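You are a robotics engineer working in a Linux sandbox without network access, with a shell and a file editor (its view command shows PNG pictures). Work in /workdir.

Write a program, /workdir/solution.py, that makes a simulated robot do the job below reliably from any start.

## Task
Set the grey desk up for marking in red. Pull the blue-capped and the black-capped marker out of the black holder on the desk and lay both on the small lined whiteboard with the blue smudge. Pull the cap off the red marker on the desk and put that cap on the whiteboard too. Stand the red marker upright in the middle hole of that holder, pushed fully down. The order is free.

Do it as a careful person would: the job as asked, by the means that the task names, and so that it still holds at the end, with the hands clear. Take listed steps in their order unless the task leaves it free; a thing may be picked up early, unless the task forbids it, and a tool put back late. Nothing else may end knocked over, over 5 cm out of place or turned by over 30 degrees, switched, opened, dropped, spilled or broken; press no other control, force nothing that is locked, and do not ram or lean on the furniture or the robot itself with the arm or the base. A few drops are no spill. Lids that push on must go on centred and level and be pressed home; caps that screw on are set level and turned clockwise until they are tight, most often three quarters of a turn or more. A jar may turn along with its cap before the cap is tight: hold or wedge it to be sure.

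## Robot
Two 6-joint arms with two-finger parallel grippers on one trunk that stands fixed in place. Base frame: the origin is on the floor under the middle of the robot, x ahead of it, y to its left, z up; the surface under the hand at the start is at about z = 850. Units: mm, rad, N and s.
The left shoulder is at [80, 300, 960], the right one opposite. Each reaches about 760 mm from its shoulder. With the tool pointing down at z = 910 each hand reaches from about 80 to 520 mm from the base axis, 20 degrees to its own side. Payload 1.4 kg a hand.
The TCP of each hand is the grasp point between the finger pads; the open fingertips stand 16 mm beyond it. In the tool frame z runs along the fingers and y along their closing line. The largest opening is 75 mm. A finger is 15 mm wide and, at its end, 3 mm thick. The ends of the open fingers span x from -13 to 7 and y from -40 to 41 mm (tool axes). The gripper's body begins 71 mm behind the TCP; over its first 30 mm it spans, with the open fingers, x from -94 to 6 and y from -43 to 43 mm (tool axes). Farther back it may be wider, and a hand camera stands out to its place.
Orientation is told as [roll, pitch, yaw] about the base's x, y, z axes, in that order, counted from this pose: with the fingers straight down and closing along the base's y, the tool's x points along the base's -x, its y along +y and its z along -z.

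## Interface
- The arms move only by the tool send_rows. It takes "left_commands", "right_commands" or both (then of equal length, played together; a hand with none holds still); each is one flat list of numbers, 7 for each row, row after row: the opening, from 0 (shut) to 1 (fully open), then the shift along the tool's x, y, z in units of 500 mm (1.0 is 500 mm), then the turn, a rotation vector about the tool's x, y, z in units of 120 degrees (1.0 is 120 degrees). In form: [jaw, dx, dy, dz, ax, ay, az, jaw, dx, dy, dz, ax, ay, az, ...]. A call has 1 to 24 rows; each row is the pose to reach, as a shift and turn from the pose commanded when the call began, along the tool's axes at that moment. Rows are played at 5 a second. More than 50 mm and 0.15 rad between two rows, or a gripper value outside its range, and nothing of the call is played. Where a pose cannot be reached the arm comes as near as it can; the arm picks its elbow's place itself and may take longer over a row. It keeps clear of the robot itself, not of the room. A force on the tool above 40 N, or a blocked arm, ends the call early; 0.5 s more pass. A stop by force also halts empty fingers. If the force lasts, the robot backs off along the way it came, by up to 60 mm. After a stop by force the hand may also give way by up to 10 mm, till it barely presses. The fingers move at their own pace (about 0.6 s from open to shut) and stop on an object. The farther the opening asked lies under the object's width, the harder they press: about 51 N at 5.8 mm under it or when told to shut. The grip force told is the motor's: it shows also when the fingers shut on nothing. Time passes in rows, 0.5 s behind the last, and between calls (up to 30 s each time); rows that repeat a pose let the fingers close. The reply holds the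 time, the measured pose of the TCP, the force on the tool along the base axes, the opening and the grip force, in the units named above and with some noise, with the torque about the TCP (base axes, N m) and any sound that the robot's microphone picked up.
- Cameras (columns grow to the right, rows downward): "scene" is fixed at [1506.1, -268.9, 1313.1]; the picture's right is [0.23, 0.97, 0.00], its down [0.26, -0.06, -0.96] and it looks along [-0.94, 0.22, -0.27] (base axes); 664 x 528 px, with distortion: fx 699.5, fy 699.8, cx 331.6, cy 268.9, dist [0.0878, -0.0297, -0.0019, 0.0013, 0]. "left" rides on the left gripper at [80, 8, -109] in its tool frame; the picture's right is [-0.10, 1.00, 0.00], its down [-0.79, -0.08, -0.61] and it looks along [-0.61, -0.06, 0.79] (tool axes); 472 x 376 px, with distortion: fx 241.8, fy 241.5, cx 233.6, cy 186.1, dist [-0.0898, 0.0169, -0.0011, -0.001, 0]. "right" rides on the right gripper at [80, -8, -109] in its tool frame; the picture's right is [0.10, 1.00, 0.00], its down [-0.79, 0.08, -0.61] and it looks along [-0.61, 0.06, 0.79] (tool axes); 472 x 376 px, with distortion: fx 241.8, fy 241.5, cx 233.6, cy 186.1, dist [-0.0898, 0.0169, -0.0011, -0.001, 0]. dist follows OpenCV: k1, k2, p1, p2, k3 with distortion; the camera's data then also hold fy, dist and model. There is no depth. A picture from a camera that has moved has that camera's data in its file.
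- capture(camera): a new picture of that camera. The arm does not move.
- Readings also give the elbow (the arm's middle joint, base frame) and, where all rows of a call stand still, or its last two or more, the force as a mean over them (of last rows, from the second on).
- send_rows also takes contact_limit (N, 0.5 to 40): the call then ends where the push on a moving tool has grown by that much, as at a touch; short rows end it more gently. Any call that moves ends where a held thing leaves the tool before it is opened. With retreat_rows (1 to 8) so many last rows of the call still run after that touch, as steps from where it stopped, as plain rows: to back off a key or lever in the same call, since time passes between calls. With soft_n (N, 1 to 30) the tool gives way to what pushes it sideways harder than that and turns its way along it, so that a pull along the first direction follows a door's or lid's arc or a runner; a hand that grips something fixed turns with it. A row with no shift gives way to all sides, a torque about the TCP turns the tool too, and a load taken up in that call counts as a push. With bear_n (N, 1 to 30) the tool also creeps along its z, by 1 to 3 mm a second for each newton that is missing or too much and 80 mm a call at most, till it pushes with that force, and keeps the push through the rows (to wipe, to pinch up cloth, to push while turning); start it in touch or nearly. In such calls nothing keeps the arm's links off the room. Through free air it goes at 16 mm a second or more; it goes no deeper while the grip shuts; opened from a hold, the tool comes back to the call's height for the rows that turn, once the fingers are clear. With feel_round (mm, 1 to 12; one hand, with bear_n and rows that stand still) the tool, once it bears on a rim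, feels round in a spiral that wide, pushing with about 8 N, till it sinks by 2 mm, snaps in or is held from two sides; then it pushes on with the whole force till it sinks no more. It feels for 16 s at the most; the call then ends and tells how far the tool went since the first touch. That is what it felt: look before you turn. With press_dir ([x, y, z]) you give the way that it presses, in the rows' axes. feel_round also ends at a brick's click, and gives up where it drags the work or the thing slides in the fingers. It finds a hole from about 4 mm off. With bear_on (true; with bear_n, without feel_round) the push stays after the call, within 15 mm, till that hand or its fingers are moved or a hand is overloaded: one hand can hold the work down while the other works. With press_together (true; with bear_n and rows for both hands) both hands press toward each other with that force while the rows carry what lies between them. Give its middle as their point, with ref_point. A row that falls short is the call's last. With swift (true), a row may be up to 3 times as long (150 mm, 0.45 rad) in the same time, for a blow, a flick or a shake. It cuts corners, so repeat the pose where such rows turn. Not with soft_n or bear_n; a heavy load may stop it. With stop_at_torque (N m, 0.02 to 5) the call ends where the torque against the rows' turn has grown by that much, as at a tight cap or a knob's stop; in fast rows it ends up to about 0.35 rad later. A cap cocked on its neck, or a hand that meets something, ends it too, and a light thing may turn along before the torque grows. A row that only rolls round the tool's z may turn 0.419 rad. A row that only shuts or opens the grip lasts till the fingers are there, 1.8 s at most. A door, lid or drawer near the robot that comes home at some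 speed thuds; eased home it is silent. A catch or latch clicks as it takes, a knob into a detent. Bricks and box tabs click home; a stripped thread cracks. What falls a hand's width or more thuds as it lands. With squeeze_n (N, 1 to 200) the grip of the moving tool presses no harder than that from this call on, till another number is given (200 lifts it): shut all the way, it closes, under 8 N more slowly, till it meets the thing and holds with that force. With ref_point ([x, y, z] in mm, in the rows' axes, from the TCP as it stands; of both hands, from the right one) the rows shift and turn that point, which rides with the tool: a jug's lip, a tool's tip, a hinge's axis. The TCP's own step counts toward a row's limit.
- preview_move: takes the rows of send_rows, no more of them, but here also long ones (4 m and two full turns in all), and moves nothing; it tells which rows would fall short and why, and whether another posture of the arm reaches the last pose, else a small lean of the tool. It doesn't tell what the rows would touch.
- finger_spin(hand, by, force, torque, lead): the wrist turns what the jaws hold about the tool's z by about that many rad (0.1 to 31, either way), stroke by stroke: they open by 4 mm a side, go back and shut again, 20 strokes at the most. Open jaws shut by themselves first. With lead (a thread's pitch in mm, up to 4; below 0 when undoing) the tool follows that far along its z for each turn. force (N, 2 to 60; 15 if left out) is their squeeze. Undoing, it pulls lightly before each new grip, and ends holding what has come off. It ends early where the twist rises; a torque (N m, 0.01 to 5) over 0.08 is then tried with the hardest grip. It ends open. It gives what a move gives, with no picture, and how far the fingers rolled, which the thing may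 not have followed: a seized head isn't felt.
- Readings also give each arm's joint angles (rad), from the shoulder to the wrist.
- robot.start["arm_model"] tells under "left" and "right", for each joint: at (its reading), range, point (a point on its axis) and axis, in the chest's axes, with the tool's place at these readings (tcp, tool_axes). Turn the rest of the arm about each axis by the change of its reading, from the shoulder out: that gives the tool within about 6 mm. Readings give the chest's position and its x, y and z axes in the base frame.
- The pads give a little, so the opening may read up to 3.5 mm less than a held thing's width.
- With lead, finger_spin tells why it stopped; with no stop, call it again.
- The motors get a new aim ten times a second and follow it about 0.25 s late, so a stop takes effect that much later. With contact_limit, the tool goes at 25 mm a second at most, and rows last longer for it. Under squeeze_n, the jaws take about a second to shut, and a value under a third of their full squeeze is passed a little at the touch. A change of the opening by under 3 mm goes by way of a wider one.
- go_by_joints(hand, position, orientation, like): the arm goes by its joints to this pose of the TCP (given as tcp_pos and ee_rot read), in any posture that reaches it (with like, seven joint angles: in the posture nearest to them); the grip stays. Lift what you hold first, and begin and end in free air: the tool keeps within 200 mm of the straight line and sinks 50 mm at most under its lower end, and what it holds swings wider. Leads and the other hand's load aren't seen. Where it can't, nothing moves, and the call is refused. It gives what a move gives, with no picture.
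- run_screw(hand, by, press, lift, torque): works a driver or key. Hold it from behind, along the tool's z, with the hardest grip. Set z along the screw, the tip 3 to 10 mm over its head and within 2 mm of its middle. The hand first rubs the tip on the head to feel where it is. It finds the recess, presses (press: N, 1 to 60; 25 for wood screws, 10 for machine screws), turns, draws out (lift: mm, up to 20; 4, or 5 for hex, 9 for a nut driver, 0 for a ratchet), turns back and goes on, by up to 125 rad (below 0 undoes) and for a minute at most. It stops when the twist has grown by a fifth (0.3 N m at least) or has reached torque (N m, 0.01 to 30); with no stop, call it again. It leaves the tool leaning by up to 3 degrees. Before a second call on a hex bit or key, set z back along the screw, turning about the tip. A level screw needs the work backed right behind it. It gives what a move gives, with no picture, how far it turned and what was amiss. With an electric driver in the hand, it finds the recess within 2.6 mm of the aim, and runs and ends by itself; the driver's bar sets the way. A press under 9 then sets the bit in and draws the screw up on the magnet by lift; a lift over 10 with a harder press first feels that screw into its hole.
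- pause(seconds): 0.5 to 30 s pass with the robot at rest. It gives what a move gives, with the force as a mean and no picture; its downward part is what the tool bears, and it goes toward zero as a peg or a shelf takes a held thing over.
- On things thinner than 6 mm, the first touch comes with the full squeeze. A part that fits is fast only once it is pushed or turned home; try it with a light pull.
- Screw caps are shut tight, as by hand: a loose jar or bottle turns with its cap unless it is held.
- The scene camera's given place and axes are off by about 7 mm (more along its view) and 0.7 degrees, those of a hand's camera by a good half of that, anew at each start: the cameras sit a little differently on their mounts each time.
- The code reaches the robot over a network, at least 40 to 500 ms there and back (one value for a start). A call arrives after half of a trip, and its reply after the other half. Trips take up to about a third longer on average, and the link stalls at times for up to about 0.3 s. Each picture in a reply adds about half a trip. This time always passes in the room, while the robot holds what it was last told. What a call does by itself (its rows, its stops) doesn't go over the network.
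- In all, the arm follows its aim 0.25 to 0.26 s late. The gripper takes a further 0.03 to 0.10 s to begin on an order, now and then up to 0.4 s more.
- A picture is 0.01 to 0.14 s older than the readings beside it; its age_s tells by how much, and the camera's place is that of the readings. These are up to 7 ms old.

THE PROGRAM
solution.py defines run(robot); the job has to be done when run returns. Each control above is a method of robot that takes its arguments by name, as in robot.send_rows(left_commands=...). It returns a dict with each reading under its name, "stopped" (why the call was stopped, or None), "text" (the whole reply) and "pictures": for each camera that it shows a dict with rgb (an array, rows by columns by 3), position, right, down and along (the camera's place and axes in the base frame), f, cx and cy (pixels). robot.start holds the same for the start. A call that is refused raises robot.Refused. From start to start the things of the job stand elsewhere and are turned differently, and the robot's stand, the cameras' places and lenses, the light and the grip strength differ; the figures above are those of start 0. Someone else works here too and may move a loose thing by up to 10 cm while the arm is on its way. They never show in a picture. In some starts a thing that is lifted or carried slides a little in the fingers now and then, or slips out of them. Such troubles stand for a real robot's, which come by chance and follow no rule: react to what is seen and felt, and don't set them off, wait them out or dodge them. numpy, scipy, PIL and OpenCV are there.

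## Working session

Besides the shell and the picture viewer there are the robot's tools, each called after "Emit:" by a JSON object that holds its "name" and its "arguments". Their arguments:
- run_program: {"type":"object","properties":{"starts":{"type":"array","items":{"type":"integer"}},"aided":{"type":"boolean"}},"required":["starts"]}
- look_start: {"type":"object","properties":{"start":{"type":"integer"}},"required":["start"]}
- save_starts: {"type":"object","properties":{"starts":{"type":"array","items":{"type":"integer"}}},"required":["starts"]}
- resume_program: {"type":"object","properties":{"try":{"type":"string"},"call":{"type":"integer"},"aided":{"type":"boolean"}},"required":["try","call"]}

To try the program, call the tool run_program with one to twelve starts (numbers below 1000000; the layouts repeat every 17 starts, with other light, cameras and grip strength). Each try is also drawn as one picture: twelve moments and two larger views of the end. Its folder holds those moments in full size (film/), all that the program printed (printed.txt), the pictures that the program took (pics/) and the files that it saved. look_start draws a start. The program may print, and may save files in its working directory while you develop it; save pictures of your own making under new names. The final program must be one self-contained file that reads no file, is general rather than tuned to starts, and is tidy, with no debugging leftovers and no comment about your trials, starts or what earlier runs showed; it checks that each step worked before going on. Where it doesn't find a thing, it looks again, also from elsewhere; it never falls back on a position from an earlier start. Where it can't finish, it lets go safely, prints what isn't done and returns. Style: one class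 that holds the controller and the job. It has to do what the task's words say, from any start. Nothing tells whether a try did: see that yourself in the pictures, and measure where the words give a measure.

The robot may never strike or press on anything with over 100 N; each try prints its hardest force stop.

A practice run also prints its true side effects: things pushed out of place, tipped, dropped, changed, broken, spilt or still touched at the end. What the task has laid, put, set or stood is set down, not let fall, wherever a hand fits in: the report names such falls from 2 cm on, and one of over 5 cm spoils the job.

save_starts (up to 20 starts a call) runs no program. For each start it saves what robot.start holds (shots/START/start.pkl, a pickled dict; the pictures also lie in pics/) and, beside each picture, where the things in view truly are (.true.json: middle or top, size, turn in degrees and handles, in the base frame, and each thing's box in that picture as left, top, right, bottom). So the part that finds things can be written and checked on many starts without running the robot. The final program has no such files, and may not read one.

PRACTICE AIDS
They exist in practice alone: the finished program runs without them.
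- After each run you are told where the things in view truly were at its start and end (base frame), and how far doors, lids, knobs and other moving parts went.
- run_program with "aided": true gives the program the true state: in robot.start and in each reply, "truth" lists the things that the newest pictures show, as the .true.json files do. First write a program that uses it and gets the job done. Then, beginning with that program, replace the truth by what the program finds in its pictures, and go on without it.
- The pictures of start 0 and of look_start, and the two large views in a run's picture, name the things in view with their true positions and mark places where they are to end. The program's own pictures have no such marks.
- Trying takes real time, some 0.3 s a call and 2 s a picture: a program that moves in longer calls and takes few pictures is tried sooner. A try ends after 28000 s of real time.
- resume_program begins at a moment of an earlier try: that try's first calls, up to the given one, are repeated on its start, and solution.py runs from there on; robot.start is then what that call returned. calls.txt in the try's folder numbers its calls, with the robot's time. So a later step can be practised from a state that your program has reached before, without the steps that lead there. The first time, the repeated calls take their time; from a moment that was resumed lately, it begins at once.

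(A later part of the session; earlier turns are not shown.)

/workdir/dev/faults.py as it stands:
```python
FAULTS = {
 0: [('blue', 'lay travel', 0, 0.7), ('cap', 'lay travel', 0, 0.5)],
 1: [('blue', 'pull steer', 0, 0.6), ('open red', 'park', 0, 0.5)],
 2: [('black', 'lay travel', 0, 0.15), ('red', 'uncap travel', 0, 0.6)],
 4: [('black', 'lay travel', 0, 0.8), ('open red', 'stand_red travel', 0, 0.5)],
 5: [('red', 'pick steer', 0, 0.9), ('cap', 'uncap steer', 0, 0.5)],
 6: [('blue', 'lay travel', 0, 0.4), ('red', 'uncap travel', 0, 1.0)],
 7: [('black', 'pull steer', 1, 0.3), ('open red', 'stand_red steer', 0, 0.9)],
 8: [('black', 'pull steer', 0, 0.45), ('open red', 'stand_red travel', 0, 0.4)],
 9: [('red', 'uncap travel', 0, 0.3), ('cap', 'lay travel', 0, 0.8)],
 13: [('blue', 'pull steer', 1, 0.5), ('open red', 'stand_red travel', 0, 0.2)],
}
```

```bash
cd /workdir/dev && cat build.sh && wc -l core.py && cat core.py | sed -n 1,420p
```

```text
#!/bin/bash
# build.sh dev | final
cd /workdir/dev
if [ "$1" = final ]; then grep -v '# DBG$' core.py > ../solution.py; else cat core.py faults.py tail.py > ../solution.py; fi
python3 -m py_compile ../solution.py && wc -l ../solution.py; rm -rf ../__pycache__
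1396 core.py
"""Sets the desk up for marking in red.

The blue and the black marker go from the holder onto the whiteboard, the red marker's cap is pulled
off and laid beside them, and the red marker is stood in the holder's middle hole. Things are found
by fitting their outlines to the pictures; every grasp and the insertion are steered by sight.
A pose is a pair (origin, axes), the axes as columns. Units: mm, and degrees where not said otherwise.
"""
from functools import partial
from itertools import islice, product
from operator import attrgetter, itemgetter
from types import SimpleNamespace

import cv2
import numpy as np
from scipy.optimize import least_squares
from scipy.spatial.transform import Rotation

UP = np.array([0.0, 0.0, 1.0])
OTHER = {'left': 'right', 'right': 'left'}
DESK = 850.0

# The arms: the joints that move, their dead band (rad) and their stiffness (N mm / rad).
JOINTS, ELBOW = [0, 1, 3, 4, 5, 6], 2
DEAD_BAND = np.array([3.0, 11.0, 9.0, 8.0, 3.0, 3.5]) / 1000
STIFFNESS = np.array([80.0, 80.0, 80.0, 20.0, 20.0, 15.0]) * 1000
FULL_GAP = 75.0

# The gripper in the tool frame: a finger's outline and root (y from its inner face), the palm, the rest.
FINGER = np.array([[5.7, 24.4, -55.1], [4.5, 7.8, -11.7], [4.1, 3.1, 16.1], [3.3, 0.7, 16.8],
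                   [-8.7, 0.3, 15.0], [-43.4, 1.8, -25.6]])
FINGER_ROOT = np.array([[6.0, 27, -68], [-90, 27, -68], [-90, 2, -68]])
PALM = np.array(list(product((4.0, -43, -90), (-44, 0, 44), (-64, -100))))
WRIST_AND_CAMERA = np.array(list(product((-80.0, -8), (-35, 35), (-140, -190))) +
                            list(product((62.0, 98), (-24, 24), (-92, -128))) + [(35, 0, -110)])

# A marker, along its axis from the tail.
PLUG, BAND, CAP = (0.0, 14.0), (89.0, 96.0), (102.0, 142.0)
BARREL_R, CAP_R, NECK_R = 5.5, 6.5, 3.0
MIDDLE = 71.0

# The holder, about the mouth of its middle hole, and the whiteboard, about the middle of its top.
HOLDER_BOX = np.array([[-29.7, -54.0, -61.7], [29.7, 77.0, -0.2]])
HOLDER_MIDDLE = HOLDER_BOX.mean(0) * [1, 1, 0]
HOLES, HOLE_R, HOLE_DEPTH, HOLDER_TOP = (-38.5, 0.0, 38.5), 7.0, 30.0, DESK + 62
BOARD_HALF, BOARD_TOP = np.array([150.0, 110.0]), DESK + 5


# ---------------------------------------------------------------- geometry

def unit(v):
    v = np.asarray(v, float)
    return v / np.maximum(np.linalg.norm(v, axis=-1, keepdims=True), 1e-9)


def turn(rotvec):
    return Rotation.from_rotvec(rotvec).as_matrix()


def rotvec_of(matrix):
    return Rotation.from_matrix(matrix).as_rotvec()


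def angle_between(a, b):
    return np.degrees(np.arccos(np.clip((unit(a) * unit(b)).sum(-1), -1, 1)))


def direction(bearing, dip=0.0):
    """The unit vector with this bearing about z that dips by `dip` below the level."""
    bearing, dip = np.radians(bearing), np.radians(dip)
    return np.stack(np.broadcast_arrays(np.cos(bearing) * np.cos(dip), np.sin(bearing) * np.cos(dip), -np.sin(dip)), -1)


def bearing_of(v):
    return np.degrees(np.arctan2(v[..., 1], v[..., 0]))


def facing(axis, towards):
    """Axes whose z is `axis` and whose x points as well as it can along `towards`."""
    y = unit(np.cross(axis, towards))
    return np.stack([np.cross(y, axis), y, np.broadcast_to(axis, y.shape)], -1)


def placed(points, origins, frames):
    """A model's points (m, 3) at one pose or at many."""
    return origins[..., None, :] + points @ np.swapaxes(frames, -1, -2)


def grip_at(along, depth, lean, way=1):
    """The pose in the tool frame of a marker gripped `along` from its middle, `depth` beyond the TCP.

    Its tail is on the camera's side, or with `way` -1 its cap.
    """
    axis = -np.array([np.cos(np.radians(lean)), 0, np.sin(np.radians(lean))])
    return depth * UP - along * axis, facing(way * axis, UP)


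def hand_pose(grip, origin, axis, heading):
    """The tool's pose when a thing held at `grip` lies so and the fingers point about along `heading`."""
    axes = facing(axis, heading) @ facing(grip[1][:, 2], UP).T
    return origin - axes @ grip[0], axes


def from_above(axis, roll):
    """The heading of fingers that come down on a lying thing, rolled about its axis."""
    roll = np.radians(roll)[..., None]
    return unit(np.cross(axis, UP)) * np.sin(roll) - UP * np.cos(roll)


def stood_off(pose, back, rise=0.0):
    return pose[0] - back * pose[1][..., 2] + rise * UP, pose[1]


def spine(thing):
    """Points along a marker's or the cap's axis, about its middle."""
    return np.outer(np.linspace(-1, 1, 7), UP) * (np.ptp(CAP) / 2 if thing == 'cap' else MIDDLE)


# ---------------------------------------------------------------- arms

def make_arm(start, hand, wrist=(0.0, 0.0, 0.0)):
    """An arm whose last three joints stand `wrist` (rad) past their readings, with the TCP as read at the start."""
    model, chest = start['arm_model'][hand], np.array(start['chest position'])
    at, limits, points, spins = (np.array(model[key], float)[JOINTS] for key in ('at', 'range', 'point', 'axis'))
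    past = np.r_[0, 0, 0, wrist]
    arm = SimpleNamespace(at=at - past, low=limits[:, 0] - np.minimum(past, 0), high=limits[:, 1] - np.maximum(past, 0),
                          points=points + chest, spins=unit(spins), tcp=model['tcp'] + chest,
                          axes=np.array(model['tool_axes']).T)
    shift = arm.tcp - forward(arm, at)[0]
    arm.points, arm.tcp = arm.points + shift, arm.tcp + shift
    return arm


def forward(arm, joints):
    """The tool's origin, axes and Jacobian at these joint angles (..., 6)."""
    batch = joints.shape[:-1]
    steps = turn((arm.spins * (joints - arm.at)[..., None]).reshape(-1, 3)).reshape(*batch, 6, 3, 3)
    axes, shift, points, spins = np.broadcast_to(np.eye(3), (*batch, 3, 3)), np.zeros((*batch, 3)), [], []
    for i in range(6):
        points.append(axes @ arm.points[i] + shift)
        spins.append(axes @ arm.spins[i])
        axes = axes @ steps[..., i, :, :]
        shift = points[-1] - axes @ arm.points[i]
    origin, points, spins = axes @ arm.tcp + shift, np.stack(points, -2), np.stack(spins, -2)
    columns = np.concatenate([np.cross(spins, origin[..., None, :] - points), spins], -1)
    return origin, axes @ arm.axes, np.swapaxes(columns, -1, -2)


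def inverse(arm, pose, seed=None):
    """The joint angles that come nearest to one tool pose or to many, and by how much they miss."""
    origins, frames = pose[0].reshape(-1, 3), pose[1].reshape(-1, 3, 3)
    joints = np.tile(arm.at if seed is None else seed, (len(origins), 1))
    weights = np.array([1, 1, 1, 200, 200, 200.0])
    for _ in range(40):
        origin, axes, jacobian = forward(arm, joints)
        error = np.c_[origins - origin, rotvec_of(frames @ np.swapaxes(axes, 1, 2))] * weights
        if np.abs(error).max() < 0.02:
            break
        across = np.swapaxes(jacobian, 1, 2) * weights
        step = np.linalg.solve(across @ np.swapaxes(across, 1, 2) + 50 * np.eye(6), across @ error[..., None])[..., 0]
        joints = np.clip(joints + step / np.maximum(2 * np.abs(step).max(1, keepdims=True), 1), arm.low, arm.high)
    return joints.reshape(*pose[0].shape[:-1], 6), np.linalg.norm(error, axis=1).reshape(pose[0].shape[:-1])


def fit_wrist(start, hand, sightings, holder):
    """The wrist's offsets and the holder's level pose that best explain what a hand's camera saw.

    A sighting holds the joint angles and the holder's pose in the tool frame.
    """
    def unpack(unknown):
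        return np.radians(unknown[:3]), (holder[0] + np.r_[unknown[3:5], 0], turn(np.radians(unknown[5]) * UP) @ holder[1])

    def misses(unknown):
        wrist, truly = unpack(unknown)
        arm, parts = make_arm(start, hand, wrist), [unknown / [5, 5, 5, 20, 20, 2]]
        for joints, seen in sightings:
            origin, axes, _ = forward(arm, joints)
            parts += [(origin + axes @ seen[0] - truly[0]) / 4, np.degrees(rotvec_of(axes @ seen[1] @ truly[1].T)) / 0.8]
        return np.concatenate(parts)

    DEBUG.say('wrist', hand, *(lambda x: (x, misses(x)[6:]))(least_squares(misses, np.zeros(6), loss='cauchy', f_scale=2).x))  # DBG
    return unpack(least_squares(misses, np.zeros(6), loss='cauchy', f_scale=2).x)


# ---------------------------------------------------------------- pictures

def make_view(picture):
    """A picture with its camera, and the maps in which colours (tint) and their edges are looked for."""
    rgb = picture['rgb'].astype(np.float32)
    grey = rgb.mean(2)
    plain = (grey > 70) & (rgb.max(2) < 250) & (np.ptp(rgb, axis=2) < 0.3 * grey)
    if plain.sum() > 500:
        rgb /= np.median(rgb[plain] / grey[plain][:, None], 0)
    r, g, b = cv2.split(cv2.GaussianBlur(rgb, (0, 0), 0.6))
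    grey = (r + g + b) / 3
    light = grey / max(float(np.percentile(grey, 85)), 1.0)
    red = np.clip(((r - np.maximum(g, b) - np.abs(g - b)) / (r + 15) - 0.1) / 0.2, 0, 1)
    blue = np.clip(((b - np.maximum(r, g) - np.abs(r - g)) / (b + 15) - 0.2) / 0.2, 0, 1)
    black = np.clip((0.5 - light) / 0.2, 0, 1) * (1 - np.maximum(red, blue))
    first, _, second = np.linalg.svd([picture['right'], picture['down'], picture['along']])
    eye = np.array(picture['position'], float)
    return SimpleNamespace(
        eye=eye, pivot=eye, axes=first @ second, lens=[float(picture[key]) for key in ('f', 'fy', 'cx', 'cy')],
        dist=[float(k) for k in picture['dist']], free=np.ones(grey.shape, np.uint8), light=light, tilt=0.7,
        rgb=picture['rgb'],  # DBG
        tint={'red': red, 'blue': blue, 'black': black},
        edge={'red': r - (g + b) / 2, 'blue': b - (r + g) / 2, 'black': -grey, 'white': grey,
              'hole': -60 * np.log(grey + 8)})


def in_frame(view, origin, axes):
    """The same view, told in the frame with this origin and these axes."""
    return SimpleNamespace(**{**vars(view), 'eye': (view.eye - origin) @ axes,
                              'pivot': (view.pivot - origin) @ axes, 'axes': view.axes @ axes})


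def pixels(view, points):
    """Where points (..., 3) show in a view."""
    seen = (points - view.eye.astype(points.dtype)) @ view.axes.T.astype(points.dtype)
    depth = np.maximum(seen[..., 2], 1.0)
    x, y = np.clip(seen[..., 0] / depth, -1.6, 1.6), np.clip(seen[..., 1] / depth, -1.6, 1.6)
    (fx, fy, cx, cy), (k1, k2, p1, p2, k3) = view.lens, view.dist
    r2 = x * x + y * y
    gain = 1 + r2 * (k1 + r2 * (k2 + r2 * k3)) + 2 * (p1 * y + p2 * x)
    return np.stack([fx * (x * gain + p2 * r2) + cx, fy * (y * gain + p1 * r2) + cy], -1)


def sample(image, uv):
    return cv2.remap(image, uv.astype(np.float32), None, cv2.INTER_LINEAR, borderMode=cv2.BORDER_REPLICATE)


def masked(view, image):
    """The image with NaN on its border and where the gripper hides it."""
    image = np.where(view.free > 0, image, np.float32(np.nan))
    image[[0, -1]] = image[:, [0, -1]] = np.nan
    return image


def probe(view, image, points, origins, frames):
    """Samples an image at a model's points, for many poses of the model."""
    return sample(image, pixels(view, placed(np.float32(points), np.float32(origins), np.float32(frames))))


def hide_gripper(view, gap):
    """Marks the pixels that the gripper covers, in a view told in the tool frame."""
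    finger = np.vstack([FINGER, FINGER_ROOT]) + [0, gap / 2, 0]
    parts = [finger[corners] * [1, side, 1] for side in (1, -1) for corners in ([1, 2, 3, 4, 5], [0, 1, 5, 6, 7, 8])]
    for part in parts + [PALM]:
        cv2.fillConvexPoly(view.free, cv2.convexHull(np.int32(np.round(pixels(view, part)))), 0)
    view.free[:] = cv2.erode(view.free, np.ones((3, 3), np.uint8))


# ---------------------------------------------------------------- finding things roughly

def search(score, prior, spread, count=30000, pivot=None):
    """The best-scoring pose within `spread` (shift, then turn) of the prior: the best tries are kept and varied.

    With `pivot`, the turns about x and y go about that point.
    """
    random = np.random.default_rng(0)
    lever = np.zeros(3) if pivot is None else prior[0] - pivot
    spread = np.asarray(spread, float)
    tries = random.uniform(-1, 1, (count, 6)) * spread
    jitter = np.minimum(spread / 3, [8, 8, 8, 5, 5, 8])
    for shrink in (1, 0.7, 0.5, 0.35, 0.2, 0.1):
        origins = prior[0] + tries[:, :3] + np.cross(np.radians(tries[:, 3:]) * [1, 1, 0], lever)
        frames = Rotation.from_euler('zyx', tries[:, :2:-1], degrees=True).as_matrix() @ prior[1]
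        marks = np.concatenate([score(origins[i:i + 20000], frames[i:i + 20000]) for i in range(0, len(tries), 20000)])
        order = np.argsort(-marks * (1 - 0.015 * ((tries / np.maximum(spread, 1e-6)) ** 2).sum(1)))
        kept = tries[order[:int(200 * shrink)]]
        varied = np.repeat(kept, 30, 0) + random.normal(size=(30 * len(kept), 6)) * jitter * shrink
        tries = np.vstack([kept, np.clip(varied, -spread, spread)])
    return (origins[order[0]], frames[order[0]]), float(marks[order[0]])


def marker_score(view, colour, parts, close=False):
    """Scores poses (0 to 1) by how well a marker's stripes show there. Parts: plug, barrel, neck, cap.

    `close` to the fingers white lies in their shadow, so only the darkest of what is around counts as black.
    """
    def spots(lengths, across=(0,), near=4.5):
        return [[near, y, length] for length in lengths for y in across]

    patches = {
        'plug': [(spots((3, 7, 11), (-2, 2)), 'ink', 1.5), (spots((18, 22)), 'white', 1),
                 (spots((4, 10), (-10, 10), 0) + spots([-8], near=0), 'ground', 1)],
        'barrel': [(spots((45, 58, 71, 84), (-2.5, 2.5)), 'white', 1.5), (spots([92.5], (-2, 2)), 'ink', 1.3),
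                   (spots([99], (-2, 2)), 'white', 1)],
        'neck': [(spots((110, 116, 122), near=2), 'ink', 1),
                 (spots((112, 120), (-6, 6), 0) + spots([138], (-2, 2)), 'ground', 1)],
        'cap': [(spots((106, 116, 127, 138), (-3.5, 3.5)), 'ink', 2), (spots((110, 134), (-11.5, 11.5), 0), 'ground', 1),
                (spots([151], near=0), 'ground', 0.5)]}
    groups = [group for part in parts for group in patches[part]]
    if 'barrel' not in parts:
        groups.append((spots((93, 88), near=0), 'ground', 0.7))
    middle = middle_of(parts) * UP
    points = np.array([spot for group in groups for spot in group[0]]) - middle
    anchors = np.array([np.mean(group[0], 0) * UP for group in groups if group[1] == 'ink']) - middle
    image = masked(view, view.tint[colour])
    if close and colour == 'black':
        shade = np.log(view.edge['white'] + 8)
        image *= np.clip(2 - 2 * (shade - cv2.erode(shade, cv2.getStructuringElement(cv2.MORPH_ELLIPSE, (9, 9)))), 0, 1)

    def score(origins, frames):
        marks = np.zeros(len(origins))
        likely = (probe(view, image, anchors, origins, frames) > 0.3).any(1)
        if likely.any():
            origins = origins[likely]
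            values = probe(view, image, points, origins, facing(frames[likely, :, 2], view.eye - origins))
            total = 0
            for (_, kind, weight), part in zip(groups, np.split(values, np.cumsum([len(g[0]) for g in groups]), 1)):
                part = np.nan_to_num(part, nan=0.35) if kind == 'ink' else np.nan_to_num(1 - part, nan=0.8)
                floor = 0.5 if (kind, colour) == ('ground', 'black') else 0.05
                total = total + weight * np.log(floor + (1 - floor) * part.mean(1))
            marks[likely] = np.exp(total / sum(group[2] for group in groups))
        return marks
    return score


def middle_of(parts):
    """Where along a marker the origin of its model lies: a cap alone has its own."""
    return MIDDLE if 'barrel' in parts else sum(CAP) / 2


def holder_score(view):
    """Scores poses by how well a dark box on a lighter ground fills the holder's silhouette."""
    middle, half = HOLDER_BOX.mean(0), np.ptp(HOLDER_BOX, axis=0) / 2
    rims = [(*order, a, b) for order in ((0, 1, 2), (1, 2, 0), (2, 0, 1)) for a in (-1, 1) for b in (-1, 1)]
    points = np.zeros((len(rims), 3, 2, 3))
    for spots, (along, first, second, a, b) in zip(points, rims):
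        spots[..., along] = half[along] * np.array([[-0.75], [0], [0.75]])
        spots[..., first], spots[..., second] = a * (half[first] + [-3, 3]), b * (half[second] + [-3, 3])
    points = points.reshape(-1, 3) + middle
    image = masked(view, view.light + 0.08)

    def score(origins, frames):
        inside, outside = np.moveaxis(probe(view, image, points, origins, frames).reshape(-1, len(rims), 3, 2), -1, 0)
        step = np.clip((0.85 - inside) / 0.3, 0, 1) * (0.2 + 0.8 * np.clip((outside / inside - 1.05) / 0.5, 0, 1))
        eye = np.einsum('ni,nij->nj', view.eye - origins, frames) - middle
        outer = np.stack([(a * eye[:, i] > half[i]) != (b * eye[:, j] > half[j]) for _, i, j, a, b in rims], 1)
        return (np.nan_to_num(step, nan=0.4).mean(2) * outer).sum(1) / np.maximum(outer.sum(1), 1)
    return score


def board_score(view):
    """Scores poses by how well a bright rectangle with a blue smudge in its middle shows there."""
    spots = np.vstack([direction(np.arange(0, 360, 45)) * radius for radius in (7, 18, 85)])
    rim = np.array([[*np.roll([side * (BOARD_HALF[k] + off), share * BOARD_HALF[1 - k]], k), 0] for k, side, share, off
                    in product((0, 1), (-1, 1), np.linspace(-0.85, 0.85, 5), (-7, 2, 7))])
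    bluish = view.edge['blue'] / (view.edge['white'] + 30) * np.clip((view.light - 0.3) / 0.2, 0, 1)
    bluish, bright = masked(view, cv2.GaussianBlur(bluish, (0, 0), 2)), masked(view, np.log(view.light + 0.15))

    def score(origins, frames):
        blue = probe(view, bluish, spots, origins, frames)
        around = np.clip(np.nan_to_num(blue[:, 16:]), -0.05, 0.1).mean(1, keepdims=True)
        smudge = np.nan_to_num(np.clip((blue[:, :16] - around) / 0.1, 0, 1), nan=0.4).mean(1)
        light = probe(view, bright, rim, origins, frames).reshape(len(origins), -1, 3)
        step = np.nan_to_num(np.clip((light[..., 0] - light[..., 1:].min(2)) / 0.08, 0, 1), nan=0.3).mean(1)
        return (0.05 + 0.95 * smudge) ** 0.35 * (0.05 + 0.95 * step) ** 0.65
    return score


# ---------------------------------------------------------------- fitting outlines

def stroke(corners, channel, count, swell=1.0):
    """Edge samples (point, tangent, channel, swell) along a polyline that has `channel` high on its left.

    `swell` tells how much blur pushes such an edge outward; 0 marks an edge of either sign.
    """
    corners = np.asarray(corners, float)
    return [(a + (b - a) * (i + 0.5) / count, unit(b - a), channel, swell)
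            for a, b in zip(corners, corners[1:]) for i in range(count)]


def finger_outline(_):
    side = FINGER + [0, FULL_GAP / 2, 0]
    return [edge for corners in (side, side[::-1] * [1, -1, 1]) for a, b in zip(corners, corners[1:])
            for edge in stroke([a, b], 'black', int(np.clip(np.linalg.norm(a - b) / 3, 3, 12)))]


def marker_outline(colour, parts):
    """The outline of these parts of a marker, as a function of the eye's place in the marker's frame."""
    middle = middle_of(parts)

    def outline(eye):
        level = eye[2] + middle

        def sides(low, high, radius, count, channel=colour, swell=3.0):
            return (stroke([[0, radius, low], [0, radius, high]], channel, count, swell) +
                    stroke([[0, -radius, high], [0, -radius, low]], channel, count, swell))

        def rim(at, radius, coloured_above, end=False):
            arc = direction(np.linspace(-40, 40, 6) * (1 if coloured_above else -1)) * radius
            far_side = end and (level < at) == coloured_above
            return stroke(arc * [-1 if far_side else 1, 1, 1] + at * UP, colour, 1)

        edges = []
        if 'plug' in parts:
            edges += sides(PLUG[0] + 2, PLUG[1] - 2, BARREL_R - 0.2, 7)
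            edges += rim(PLUG[0], BARREL_R, True, end=True) + rim(PLUG[1], BARREL_R, False)
        if 'barrel' in parts:
            edges += sides(BAND[0] + 1.5, BAND[1] - 1.5, BARREL_R, 4)
            edges += rim(BAND[0], BARREL_R, True) + rim(BAND[1], BARREL_R, False)
        if 'barrel' in parts and 'plug' not in parts:
            edges += sides(45, BAND[0] - 3, BARREL_R, 6, 'white', 0)
        if 'neck' in parts:
            edges += sides(CAP[0] + 5, CAP[0] + 16, NECK_R, 4)
        if 'cap' in parts:
            alone = 'barrel' not in parts
            edges += sides(CAP[0] + 3, CAP[1] - 3, CAP_R, 8) + rim(CAP[1], CAP_R - 0.5, False, end=True)
            edges += rim(CAP[0], CAP_R if alone or level > CAP[0] else BARREL_R, True, end=alone)
        spin = facing(UP, eye)
        return [(spin @ (point - middle * UP), spin @ tangent, *rest) for point, tangent, *rest in edges]
    return outline


def holder_outline(eye):
    """The holder's silhouette and the rims of its holes."""
    corners = np.array(list(product(*HOLDER_BOX.T)))
    rays = (corners - eye) @ facing(unit(HOLDER_BOX.mean(0) - eye), UP + 1e-3)
    hull = cv2.convexHull(np.float32(rays[:, :2] / np.maximum(rays[:, 2:], 1)), returnPoints=False).ravel()[::-1]
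```

```bash
cd /workdir/dev && sed -n 420,900p core.py
```

```text
    hull = cv2.convexHull(np.float32(rays[:, :2] / np.maximum(rays[:, 2:], 1)), returnPoints=False).ravel()[::-1]
    edges = []
    for a, b in zip(corners[hull], corners[np.roll(hull, -1)]):
        edges += stroke([a + 0.04 * (b - a), b + 0.04 * (a - b)], 'black', int(np.linalg.norm(b - a) / 6))
    for y in HOLES:
        edges += stroke(direction(np.linspace(0, 360, 21)) * HOLE_R + [0, y, 0], 'hole', 1, 0.5)
    return edges


def board_outline(_):
    return stroke(np.c_[[[1, 1], [-1, 1], [-1, -1], [1, -1], [1, 1]] * BOARD_HALF, np.zeros(5)], 'white', 16)


def find_edges(view, outline, pose, reach):
    """Looks across each sample of an outline, `reach` pixels to either side, for the step in the picture."""
    points, tangents, channels, swells = map(np.array, zip(*outline((view.eye - pose[0]) @ pose[1])))
    uv = pixels(view, placed(points, *pose))
    along = unit(pixels(view, placed(points + tangents, *pose)) - uv)
    out = along[:, ::-1] * [-1, 1]
    steps = np.arange(-reach - 1.5, reach + 1.51, 0.5)
    lines = uv[:, None] + out[:, None] * steps[:, None]
    profile = np.zeros(lines.shape[:2])
    for name in set(channels):
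        mine = channels == name
        profile[mine] = sum(sample(view.edge[name], lines[mine] + k * along[mine, None]) for k in (-1, 0, 1)) / 3
    drop, steps = profile[:, :-4] - profile[:, 4:], steps[2:-2]
    drop = np.where(swells[:, None] == 0, np.abs(drop), drop)
    peak = (drop[:, 1:-1] >= drop[:, :-2]) & (drop[:, 1:-1] >= drop[:, 2:])
    merit = peak * np.sqrt(np.maximum(drop[:, 1:-1], 0)) * np.exp(-0.7 * (steps[1:-1] / reach) ** 2)
    best = merit.argmax(1) + 1
    before, top, after = (drop[np.arange(len(points)), best + k] for k in (-1, 0, 1))
    shift = steps[best] + np.clip(0.25 * (after - before) / np.maximum(2 * top - before - after, 1e-3), -0.25, 0.25)
    found = uv + out * shift[:, None]
    clear = np.isfinite(sample(masked(view, view.light), np.stack([uv - 2 * out, uv + 2 * out, found], 1))).all(1)
    strength = np.clip((top - 3) / 25, 0, 1) * (merit.max(1) > 0) * clear
    return SimpleNamespace(points=points, found=found, out=out, strength=strength, clear=clear, swells=swells)


def fit_edges(views, outline, starts, prior, sigma, slack=0.0, reaches=(4, 3, 2.5, 2, 1.5, 1.5)):
    """Refines a pose so that the outline lies on the pictures' edges, from a rough pose in each view.

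    `prior` and `sigma` hold the pose where the pictures tell little. With `slack`, the views share an
    unknown turn about their pivots (`skew`), and each has a little play of its own. `match` is the
    share of the outline that the last view shows.
    """
    origin, axes = starts[-1]
    own = np.r_[np.radians([0.1 * slack] * 3), [0.2 * slack] * 3, 0.3]
    sigma = np.r_[sigma[:3], np.radians(sigma[3:]), np.radians([slack] * 3), np.tile(own, len(views))] + 1e-5
    shared, play = np.zeros(3), np.zeros((len(views), 7))

    def as_seen(i):
        skew = turn(shared + play[i, :3])
        return views[i].pivot + skew @ (origin - views[i].pivot) + play[i, 3:6], skew @ axes

    for reach in reaches:
        seen = [find_edges(view, outline, pose, reach) for view, pose in zip(views, starts)]
        for _ in range(4):
            rows, misses, weights = [], [], []
            for i, (view, edges) in enumerate(zip(views, seen)):
                pose = as_seen(i)
                points = placed(edges.points, *pose)
                uv = pixels(view, points)
                slope = np.stack([((pixels(view, points + d / 10) - uv) * edges.out).sum(1) * 10 for d in np.eye(3)], 1)
                swing = np.cross(points - view.pivot, slope)
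                mine = np.zeros((len(points), len(views), 7))
                mine[:, i] = np.c_[swing, slope, edges.swells]
                rows.append(np.c_[slope, np.cross(points - pose[0], slope), swing, mine.reshape(len(points), -1)])
                misses.append(((edges.found - uv) * edges.out).sum(1) - play[i, 6] * edges.swells)
                weights.append(edges.strength / (1 + (2 * misses[-1] / reach) ** 2) ** 2)
            match = weights[-1].sum() / max(seen[-1].clear.sum(), 15)
            rows, misses, weights = np.vstack(rows), np.concatenate(misses), np.concatenate(weights) / 0.6 ** 2
            pull = np.r_[prior[0] - origin, rotvec_of(prior[1] @ axes.T), -shared, -play.ravel()]
            step = np.linalg.solve(rows.T @ (rows * weights[:, None]) + np.diag(sigma ** -2.0),
                                   rows.T @ (weights * misses) + pull / sigma ** 2)
            origin, axes = origin + step[:3], turn(step[3:6]) @ axes
            shared, play = shared + step[6:9], play + step[9:].reshape(-1, 7)
        starts = [as_seen(i) for i in range(len(views))]
    DEBUG.fit(views, outline, starts, seen, match)  # DBG
    return SimpleNamespace(pose=(origin, axes), skew=turn(shared), seen=starts, match=match)


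def level(pose, height):
    """The same place and heading, flat at this height."""
    return np.r_[pose[0][:2], height], facing(UP, pose[1][:, 0])


def empty_holes(view, holder):
    """The holes of the holder at this pose that show as dark spots in a view."""
    rings = np.array([direction(np.arange(0, 360, 30)) * radius + [0, y, 0]
                      for y, radius in product(HOLES, (HOLE_R / 2, HOLE_R + 4.5))])
    light = probe(view, masked(view, view.edge['white'] + 8), rings.reshape(-1, 3), holder[0][None], holder[1][None])
    return [y for y, (inside, around) in zip(HOLES, light.reshape(len(HOLES), 2, -1))
            if np.median(around) > 1.8 * inside.mean()]


# The things that stand level. A fit may be right above the merit `fair` and is right above `sure`.
HOLDER = SimpleNamespace(name='holder', score=holder_score, outline=holder_outline, height=HOLDER_TOP,
                         fair=0.3, sure=0.45)
BOARD = SimpleNamespace(name='whiteboard', score=board_score, outline=board_outline, height=BOARD_TOP,
                        fair=0.58, sure=0.62)


def fit_level(view, kind, near, reach, yaw):
    """The merit (0 to 1) and the pose of the best fit within `reach` and `yaw` of `near`, searched tile by tile.

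    The holder's silhouette is the same end for end, so with `yaw` over 90 its holes have to show which end is which.
    """
    def refine(start):
        return fit_edges([view], kind.outline, [start], level(start, kind.height),
                         [99, 99, 12, view.tilt, view.tilt, 30], reaches=(6, 4, 3, 2.5, 2, 1.5, 1.5))

    score, loose, tiles, best = kind.score(view), 1.8 * view.tilt, np.ceil(np.divide(reach, 130)), (0.0, near)
    tile, swing = reach / tiles, min(yaw, 90)
    for steps in product(*(np.arange(1 - count, count, 2) for count in tiles)):
        pose, mark = search(score, (np.r_[near[0][:2] + steps * tile, kind.height], near[1]),
                            [*tile, 10 + 2 * loose, loose, loose, swing + loose],
                            int(10000 * (1 + view.tilt) + tile.prod() * swing / 50), view.pivot)
        fits = [refine(pose)] if mark > max(best[0], 0.5) else []
        if fits and kind is HOLDER and yaw > 90:
            origin, axes = fits[0].pose
            fits.append(refine((origin + axes[:, 1] * HOLDER_BOX[:, 1].sum(), axes * [-1, -1, 1])))
            fits = [fit for fit in fits if empty_holes(view, fit.pose)]
        best = max([best] + [(mark * fit.match, fit.pose) for fit in fits], key=itemgetter(0))
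    DEBUG.say(kind.name, best[0], best[1][0], bearing_of(best[1][1][:, 0]))  # DBG
    return best


def see(view, kind, near, least=0.25):
    """The pose of the holder or the whiteboard as a view shows it, about where it is expected; or None."""
    merit, pose = fit_level(view, kind, near, (35, 35), 8)
    return pose if merit > least else None


def board_margin(board, points):
    """How far the outermost of the points (..., m, 3) lies inside the whiteboard's rim."""
    return (BOARD_HALF - np.abs((points - board[0]) @ board[1])[..., :2]).min((-1, -2))


# ---------------------------------------------------------------- the controller and the job

class DeskSetter:
    """Moves the arms, keeps track of the things and does the job. A step that goes wrong raises RuntimeError."""

    def __init__(self, robot):
        self.robot = robot
        self.motors = {hand: make_arm(robot.start, hand) for hand in OTHER}
        self.arms, self.tilt = dict(self.motors), dict.fromkeys(OTHER, 4.5)
        self.gap = dict.fromkeys(OTHER, FULL_GAP)
        self.held, self.grip, self.mount = dict.fromkeys(OTHER), {}, {}
        self.parked = set()
        self.holder = self.board = None
        self.scene_shift = np.zeros(3)
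        self.standing, self.laid, self.last_seen = {}, {}, {}
        self.fallen, self.doubted, self.watches = set(), None, 0
        self.capped, self.seated, self.checked = True, False, False
        self.take_reading(robot.start)
        for hand in OTHER:
            self.forget_aim(hand)

    # ------------------------------------------------------------ moving

    def take_reading(self, reading):
        """Notes a reading, and the joint angles that give its tool poses."""
        self.reading, self.joints = reading, {}
        for hand, motors in self.motors.items():
            axes = Rotation.from_euler('xyz', reading[hand + '_ee_rot']).as_matrix() * [-1, 1, -1]
            self.joints[hand], _ = inverse(motors, (np.array(reading[hand + '_tcp_pos'], float), axes),
                                           np.array(reading[hand + '_joint angles'])[JOINTS])

    def pose(self, hand):
        return forward(self.arms[hand], self.joints[hand])[:2]

    def forget_aim(self, hand):
        """Takes the motors to be aimed where they are. They rest at aim - bias - DEAD_BAND * drag."""
        motors = self.motors[hand]
        motors.aim, motors.bias, motors.drag = self.joints[hand], np.zeros(6), np.zeros(6)

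    def play(self, paths):
        """Sends each hand's joint aims as rows, and checks that they ran and that nothing was dropped."""
        for first in range(0, max(map(len, paths.values())), 24):
            commands = {}
            for hand, path in paths.items():
                motors, aims = self.motors[hand], path[first:first + 24]
                (origin, axes, _), (origins, frames, _) = forward(motors, motors.aim), forward(motors, aims)
                rows = np.c_[np.full(len(aims), self.gap[hand] / FULL_GAP), (origins - origin) @ axes / 500,
                             np.degrees(rotvec_of(axes.T @ frames)) / 120]
                commands[hand + '_commands'] = rows.ravel().tolist()
            self.take_reading(self.robot.send_rows(**commands))
            halted = self.reading['stopped'] or 'out of reach' in self.reading['text']
            for hand, path in paths.items():
                motors = self.motors[hand]
                self.parked.discard(hand)
                for aim in path[first:first + 24]:
                    motors.aim, motors.drag = aim, np.clip(motors.drag + (aim - motors.aim) / DEAD_BAND, -1, 1)
                if halted:
                    self.forget_aim(hand)
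            self.check_held()
            if halted:
                raise RuntimeError(f'a move ended early ({self.reading["stopped"] or "out of reach"})')

    def check_held(self):
        lost = [hand for hand in OTHER if self.held[hand] and self.reading[hand + '_finger_gap'] < 5]
        names = ' and '.join(self.held[hand] for hand in lost)
        for hand in lost:
            self.fallen.add(self.held[hand])
            self.last_seen[self.held[hand]], self.held[hand] = np.r_[self.pose(hand)[0][:2], DESK], None
        if lost:
            raise RuntimeError(f'{names} slipped out of the fingers')

    def follow(self, hand, path, loaded=False):
        """Moves through these joint angles, aiming past each by the joints' dead band."""
        arm, motors, aims = self.arms[hand], self.motors[hand], []
        drag, before = motors.drag, self.joints[hand]
        for joints in path:
            drag, before = np.clip(drag + (joints - before) / 0.001, -1, 1), joints
            aims.append(np.clip(joints + motors.bias + DEAD_BAND * drag, arm.low + 0.01, arm.high - 0.01))
        self.play({hand: self.spaced(hand, [motors.aim] + aims, 45, 0.14)})
        if not loaded:
            if np.abs(self.joints[hand] - path[-1]).max() > 0.03:
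                self.take_reading(self.robot.pause(seconds=0.5))
            motors.bias = np.clip(motors.aim - self.joints[hand] - DEAD_BAND * motors.drag, -0.04, 0.04)

    def spaced(self, hand, path, shift, angle):
        """The path after its first point, filled in so that no step is longer than `shift` and `angle` (rad).

        The joints go slower the straighter the elbow is.
        """
        steps = []
        for a, b in zip(path, path[1:]):
            origins, frames, _ = forward(self.arms[hand], np.linspace(a, b, 9))
            shifts, turns = np.diff(origins, axis=0), rotvec_of(frames[1:] @ np.swapaxes(frames[:-1], 1, 2))
            count = max(8 * np.linalg.norm(shifts, axis=1).max() / shift, 8 * np.linalg.norm(turns, axis=1).max() / angle,
                        np.abs(b - a).max() / angle / np.clip(min(a[ELBOW], b[ELBOW]) / 1.4, 0.3, 1))
            steps.extend(np.linspace(a, b, int(count) + 2)[1:])
        return np.array(steps)

    def steer(self, hand, goal, step=15.0, within=None, loaded=False):
        """Moves the tool straight to a pose; with `within`, corrects until it rests that near."""
        for _ in range(3):
            origin, axes = self.pose(hand)
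            swing = rotvec_of(goal[1] @ axes.T)
            count = int(max(np.linalg.norm(goal[0] - origin) / step, np.linalg.norm(swing) / 0.08)) + 1
            shares = np.linspace(0, 1, count + 1)[1:, None]
            path, misses = inverse(self.arms[hand], (origin + shares * (goal[0] - origin), turn(shares * swing) @ axes),
                                   self.joints[hand])
            if misses.max() > 25:
                raise RuntimeError(f'the {hand} hand cannot reach there')
            self.follow(hand, path, loaded)
            DEBUG.say('steer', hand, goal[0], 'err', self.pose(hand)[0] - goal[0], misses.max())  # DBG
            if within is None or np.linalg.norm(self.pose(hand)[0] - goal[0]) < within:
                break

    def travel(self, hand, goal):
        """Moves the tool to a pose by the joints, on the shortest of many routes that keeps clear of things."""
        arm, start = self.arms[hand], self.joints[hand]
        end, miss = inverse(arm, goal)
        if miss > 25:
            raise RuntimeError(f'the {hand} hand cannot reach there')
        random = np.random.default_rng(0)
        detours = random.normal(size=(150, 1, 6)) * [0.15, 0.3, 0.3, 0.3, 0.1, 0] * np.linspace(0, 1.3, 150)[:, None, None]
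        shares = np.linspace(0, 1, 21)[:, None]
        bulge = np.sin(np.pi * shares) ** random.uniform(0.5, 1.5, (150, 1, 1))
        routes = np.clip(start + shares * (end - start) + detours * bulge, arm.low, arm.high)
        origins, frames, _ = forward(arm, routes)
        desk, things = self.clearance(hand, origins, frames)
        length = np.linalg.norm(np.diff(origins, axis=1), axis=2).sum(1) + 100 * np.abs(detours).sum((1, 2))
        crowding = np.maximum(30 - desk, 0) ** 2 + 2 * np.maximum(35 - things, 0) ** 2
        best = np.argmin(length + 0.5 * crowding.sum(1))
        count = len(self.spaced(hand, [start, end], 28, 0.11)) + int(np.abs(detours[best]).sum() * 6) + 1
        eased = np.linspace(0, 1, count + 1)[1:]
        eased -= np.sin(2 * np.pi * eased) / (2 * np.pi) * 0.3
        self.follow(hand, np.stack([np.interp(eased, shares[:, 0], joint) for joint in routes[best].T], 1))
        DEBUG.say('travel', hand, goal[0], 'err', self.pose(hand)[0] - goal[0], 'route', best, desk[best].min(), things[best].min())  # DBG

    def touch_down(self, hand, most):
        """Lowers the tool in short steps until it no longer follows; tells whether that was within `most`."""
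        origin, axes = self.pose(hand)
        for depth in np.arange(4, most + 4, 4):
            self.steer(hand, (origin - depth * UP, axes), step=3, loaded=True)
            if self.pose(hand)[0][2] > origin[2] - depth + 4.5:
                return True
        return False

    def pushing(self, hand, force):
        """How far the joints must be aimed past where they are for the tool to push with this force."""
        return force @ forward(self.arms[hand], self.joints[hand])[2][:3] / STIFFNESS

    def set_gap(self, hand, gap):
        if self.held[hand]:
            raise RuntimeError(f'the {hand} hand is not free')
        if gap != self.gap[hand]:
            self.gap[hand], parked = gap, self.parked & {hand}
            self.play({hand: np.tile(self.motors[hand].aim, (2, 1))})
            self.parked |= parked

    def release(self, hand, gap):
        self.held[hand] = None
        self.set_gap(hand, gap)

    def seize(self, hand, thing, grip):
        self.set_gap(hand, 0)
        gap = self.reading[hand + '_finger_gap']
        if not 7 < gap < 16:
            self.set_gap(hand, 35)
            raise RuntimeError(f'the fingers missed {thing} (gap {gap:.0f} mm)')
        self.held[hand], self.grip[hand] = thing, grip

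    # ------------------------------------------------------------ planning

    def body(self, hand):
        """Points on the hand and on what it holds, in the tool frame."""
        finger = np.vstack([FINGER, FINGER_ROOT, (FINGER[0] + FINGER[1]) / 2]) + [0, max(self.gap[hand], 12) / 2, 0]
        load = [placed(spine(self.held[hand]), *self.grip[hand])] if self.held[hand] else []
        return np.vstack([finger, finger * [1, -1, 1], PALM, WRIST_AND_CAMERA] + load)

    def clearance(self, hand, origins, frames, ignore=None):
        """How far the hand at these poses is above the desk, and from the holder, its markers and the other hand."""
        points = placed(self.body(hand), origins, frames)
        other = placed(self.body(OTHER[hand]), *self.pose(OTHER[hand]))
        squares = (points ** 2).sum(-1)[..., None] - 2 * points @ other.T + (other ** 2).sum(1)
        gaps = [np.sqrt(np.maximum(squares.min(-1), 0)) - 15]
        if self.holder is not None:
            local = (points - self.holder[0]) @ self.holder[1]
            boxes = {thing: tail + [[-8, -8, 0], [8, 8, CAP[1]]] for thing, tail in self.standing.items()}
            for box in (box for name, box in {'holder': HOLDER_BOX, **boxes}.items() if name != ignore):
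                beyond = np.maximum(box[0] - local, local - box[1])
                gaps.append(np.linalg.norm(np.maximum(beyond, 0), axis=-1) + np.minimum(beyond.max(-1), 0))
        return points[..., 2].min(-1) - BOARD_TOP, np.min(gaps, 0).min(-1)

    def choose(self, hand, poses, cost, stand_offs=((0, 0),), room=20.0, ignore=None):
        """Which of the tool poses is best, given its cost, reach and room at each stand-off; None if none will do."""
        arm, cost = self.arms[hand], np.array(cost, float)
        for back, rise in stand_offs:
            pose = stood_off(poses, back, rise)
            joints, misses = inverse(arm, pose)
            spare = np.minimum(np.minimum(joints - arm.low, arm.high - joints).min(1), (joints[:, ELBOW] - 0.5) / 3)
            desk, things = self.clearance(hand, *pose, ignore)
            cost += 300 * np.maximum(0.15 - spare, 0) + 2 * np.maximum(room - things, 0)
            cost[(misses > 1) | (spare < 0.02) | (things < room / 3) | (desk < -15)] = np.inf
        return int(np.argmin(cost)) if np.isfinite(cost).any() else None

    def choose_grip(self, hand, pose, options, stand_offs, room, ignore=None):
        """The best (grip, heading) for a thing at this pose from options (grip, heading, cost), or None."""
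        poses = [hand_pose(grip, pose[0], pose[1][:, 2], heading) for grip, heading, _ in options]
        best = self.choose(hand, tuple(map(np.array, zip(*poses))), [cost for *_, cost in options], stand_offs, room, ignore)
        return None if best is None else options[best][:2]

    def bearing(self, hand, points):
        return bearing_of(points - self.arms[hand].points[0])

    def park(self, hand):
        if hand not in self.parked:
            side = np.sign(self.arms[hand].points[0][1])
            spots = np.array(list(product((440.0, 400, 350), (300 * side, 350 * side), DESK + np.array([130, 180, 230]))))
            frames = np.tile(facing(direction(0, 35), -UP), (len(spots), 1, 1))
            best = self.choose(hand, (spots, frames), np.abs(spots - spots[0]).sum(1) / 5, room=70) or 0
            self.travel(hand, (spots[best], frames[best]))
            self.parked.add(hand)

    def aim_camera(self, hand, spot, distance, dips, swings=(0, -20, 20, -40, 40)):
        """Turns the hand's camera on a spot, so that it shows beside the fingers; tells whether it could."""
        dip, swing, extra = np.array(list(product(dips, swings, (0, 40, 80))), float).T
        bearing = self.bearing(hand, spot) + swing
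        frames = facing(direction(bearing, dip + 18), direction(bearing, dip + 108))
        origins = spot - (distance + extra[:, None]) * direction(bearing, dip) - frames @ self.mount[hand][0]
        cost = np.abs(dip - dips[0]) + np.abs(swing - swings[0]) / 2 + extra / 4
        best = self.choose(hand, (origins, frames), cost, room=45)
        if best is not None:
            self.travel(hand, (origins[best], frames[best]))
        return best is not None

    # ------------------------------------------------------------ looking

    def calibrate_camera(self, hand):
        """Finds where the hand's camera truly sits from the outline of the open fingers."""
        picture, fits = self.reading['pictures'][hand], []
        for attempt in range(2):
            if attempt:
                self.steer(hand, stood_off(self.pose(hand), 0, 30))
                picture = self.robot.capture(camera=hand)['pictures'][hand]
            view, nominal = in_frame(make_view(picture), *self.pose(hand)), (np.zeros(3), np.eye(3))
            fit = fit_edges([view], finger_outline, [nominal], nominal, [4, 3, 4, 0.3, 0.3, 0.3],
                            reaches=(16, 12, 8, 5, 3, 2, 1.5))
            fits.append((fit.match, in_frame(view, *fit.pose)))
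            if fit.match > 0.55:
                break
        view = max(fits, key=itemgetter(0))[1]
        self.mount[hand] = view.eye, view.axes
        DEBUG.say('mount', hand, view.eye, fit.match)  # DBG

    def calibrate_wrist(self, hand):
        """Finds how far the wrist is off its readings: the holder must show level and in one place from all sides."""
        self.park(OTHER[hand])
        sightings = []
        for dips, swings in ((58, 50, 42), (0, 20, -20)), ((28, 34), (0, 20, -20)), ((44, 36, 28), (25, -25)), ((50, 40, 22), (-25, 0)):
            self.find_holder()
            seen = self.aim_camera(hand, self.holder[0] - 20 * UP, 290, dips, swings) and \
                see(self.look(hand), HOLDER, self.holder, HOLDER.sure)
            if seen:
                origin, axes = self.pose(hand)
                sightings.append((self.joints[hand], ((seen[0] - origin) @ axes, axes.T @ seen[1])))
                wrist, holder = fit_wrist(self.robot.start, hand, sightings, self.holder)
                self.arms[hand], self.tilt[hand] = make_arm(self.robot.start, hand, wrist), 3 / len(sightings)
            if len(sightings) == 2:
                self.holder = holder
                return

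    def calibrate_scene(self):
        """Shifts the scene camera's views so that they have the holder where the hands have it."""
        seen = see(self.look('scene'), HOLDER, self.holder)
        if seen:
            self.scene_shift += (self.holder[0] - seen[0]) * [1, 1, 0]

    def look(self, camera):
        """A new view from a camera, told in the base frame."""
        view = make_view(self.robot.capture(camera=camera)['pictures'][camera])
        if camera == 'scene':
            return in_frame(view, -self.scene_shift, np.eye(3))
        (view.eye, view.axes), view.pivot, view.tilt = self.mount[camera], np.zeros(3), self.tilt[camera]
        hide_gripper(view, self.reading[camera + '_finger_gap'])
        origin, axes = self.pose(camera)
        return in_frame(view, -origin @ axes, axes.T)

    def survey(self, first, hands=tuple(OTHER)):
        """Yields (spot, view) from the hands' cameras over the desk, beginning at a spot and going outward."""
        grid = np.array(list(product((430.0, 600), (-330, -110, 110, 330), [DESK])))
        for i, spot in enumerate([first, *grid[np.argsort(np.linalg.norm(grid - first, axis=1))]]):
            nearer = 'left' if spot[1] > 0 else 'right'
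            for hand in [hand for hand in (nearer, OTHER[nearer]) if hand in hands][:2 if i == 0 else 1]:
                self.park(OTHER[hand])
                if not self.held[hand]:
                    self.set_gap(hand, FULL_GAP)
                if self.aim_camera(hand, spot, 320, (62, 54, 46, 38, 70)):
                    yield spot, self.look(hand)

    def locate(self, kind, known):
        """Finds the holder or the whiteboard: where it was, anywhere in the scene, then with the hands' cameras."""
        anywhere, yaw = (np.array([520.0, 0, DESK]), known[1] if known else np.eye(3)), 90 if known else 180
        scene = self.look('scene')
        there, pose = fit_level(scene, kind, known, (25, 25), 8) if known else (0.0, None)
        if there > kind.sure:
            return level(pose, kind.height)
        best = fit_level(scene, kind, anywhere, (250, 430), yaw)
        if there > max(0.25, 0.8 * best[0]):
            return known
        views = self.survey(np.r_[(known or (best[1] if best[0] > 0.25 else anywhere))[0][:2], DESK])
        while best[0] < (kind.sure if known else kind.fair):
            spot, view = next(views, (None, None))
            if view is None:
                raise RuntimeError(f'the {kind.name} was not found')
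            best = fit_level(view, kind, (spot, anywhere[1]), (130, 200), yaw)
        return level(best[1], kind.height)

    def find_holder(self):
        self.holder = self.locate(HOLDER, self.holder)

    def find_board(self):
        self.board = self.locate(BOARD, self.board)

    def model(self, thing, sunk=False):
        """The colour of a thing and which parts of a marker show on it; `sunk` in a hole, its plug does not."""
        if thing == 'cap':
            return 'red', ['cap']
        return thing, ['plug'] * (not sunk) + ['barrel', 'neck' if thing == 'red' and not self.capped else 'cap']

    def see_standing(self, view, thing, on_top=False):
        """Notes where a view shows a marker standing, in a hole or with `on_top` also on the holder; tells if it does.

        The note is the place of its tail in the holder's frame.
        """
        holder = thing != 'cap' and see(view, HOLDER, self.holder)
        if not holder:
            return False
        ruled_out = empty_holes(view, holder) + [tail[1] for other, tail in self.standing.items() if other != thing]
        view, found = in_frame(view, *holder), [(0.78, None)]
        for tail in (np.array([0, y, -HOLE_DEPTH]) for y in HOLES if y not in ruled_out):
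            score = marker_score(view, *self.model(thing, sunk=True))
            found.append((search(score, (tail + MIDDLE * UP, np.eye(3)), [4, 4, 5, 4, 4, 0], 2000)[1], tail))
        if on_top:
            pose, mark = search(marker_score(view, *self.model(thing)), (HOLDER_MIDDLE + MIDDLE * UP, np.eye(3)),
                                [30, 66, 4, 3, 3, 0])
```

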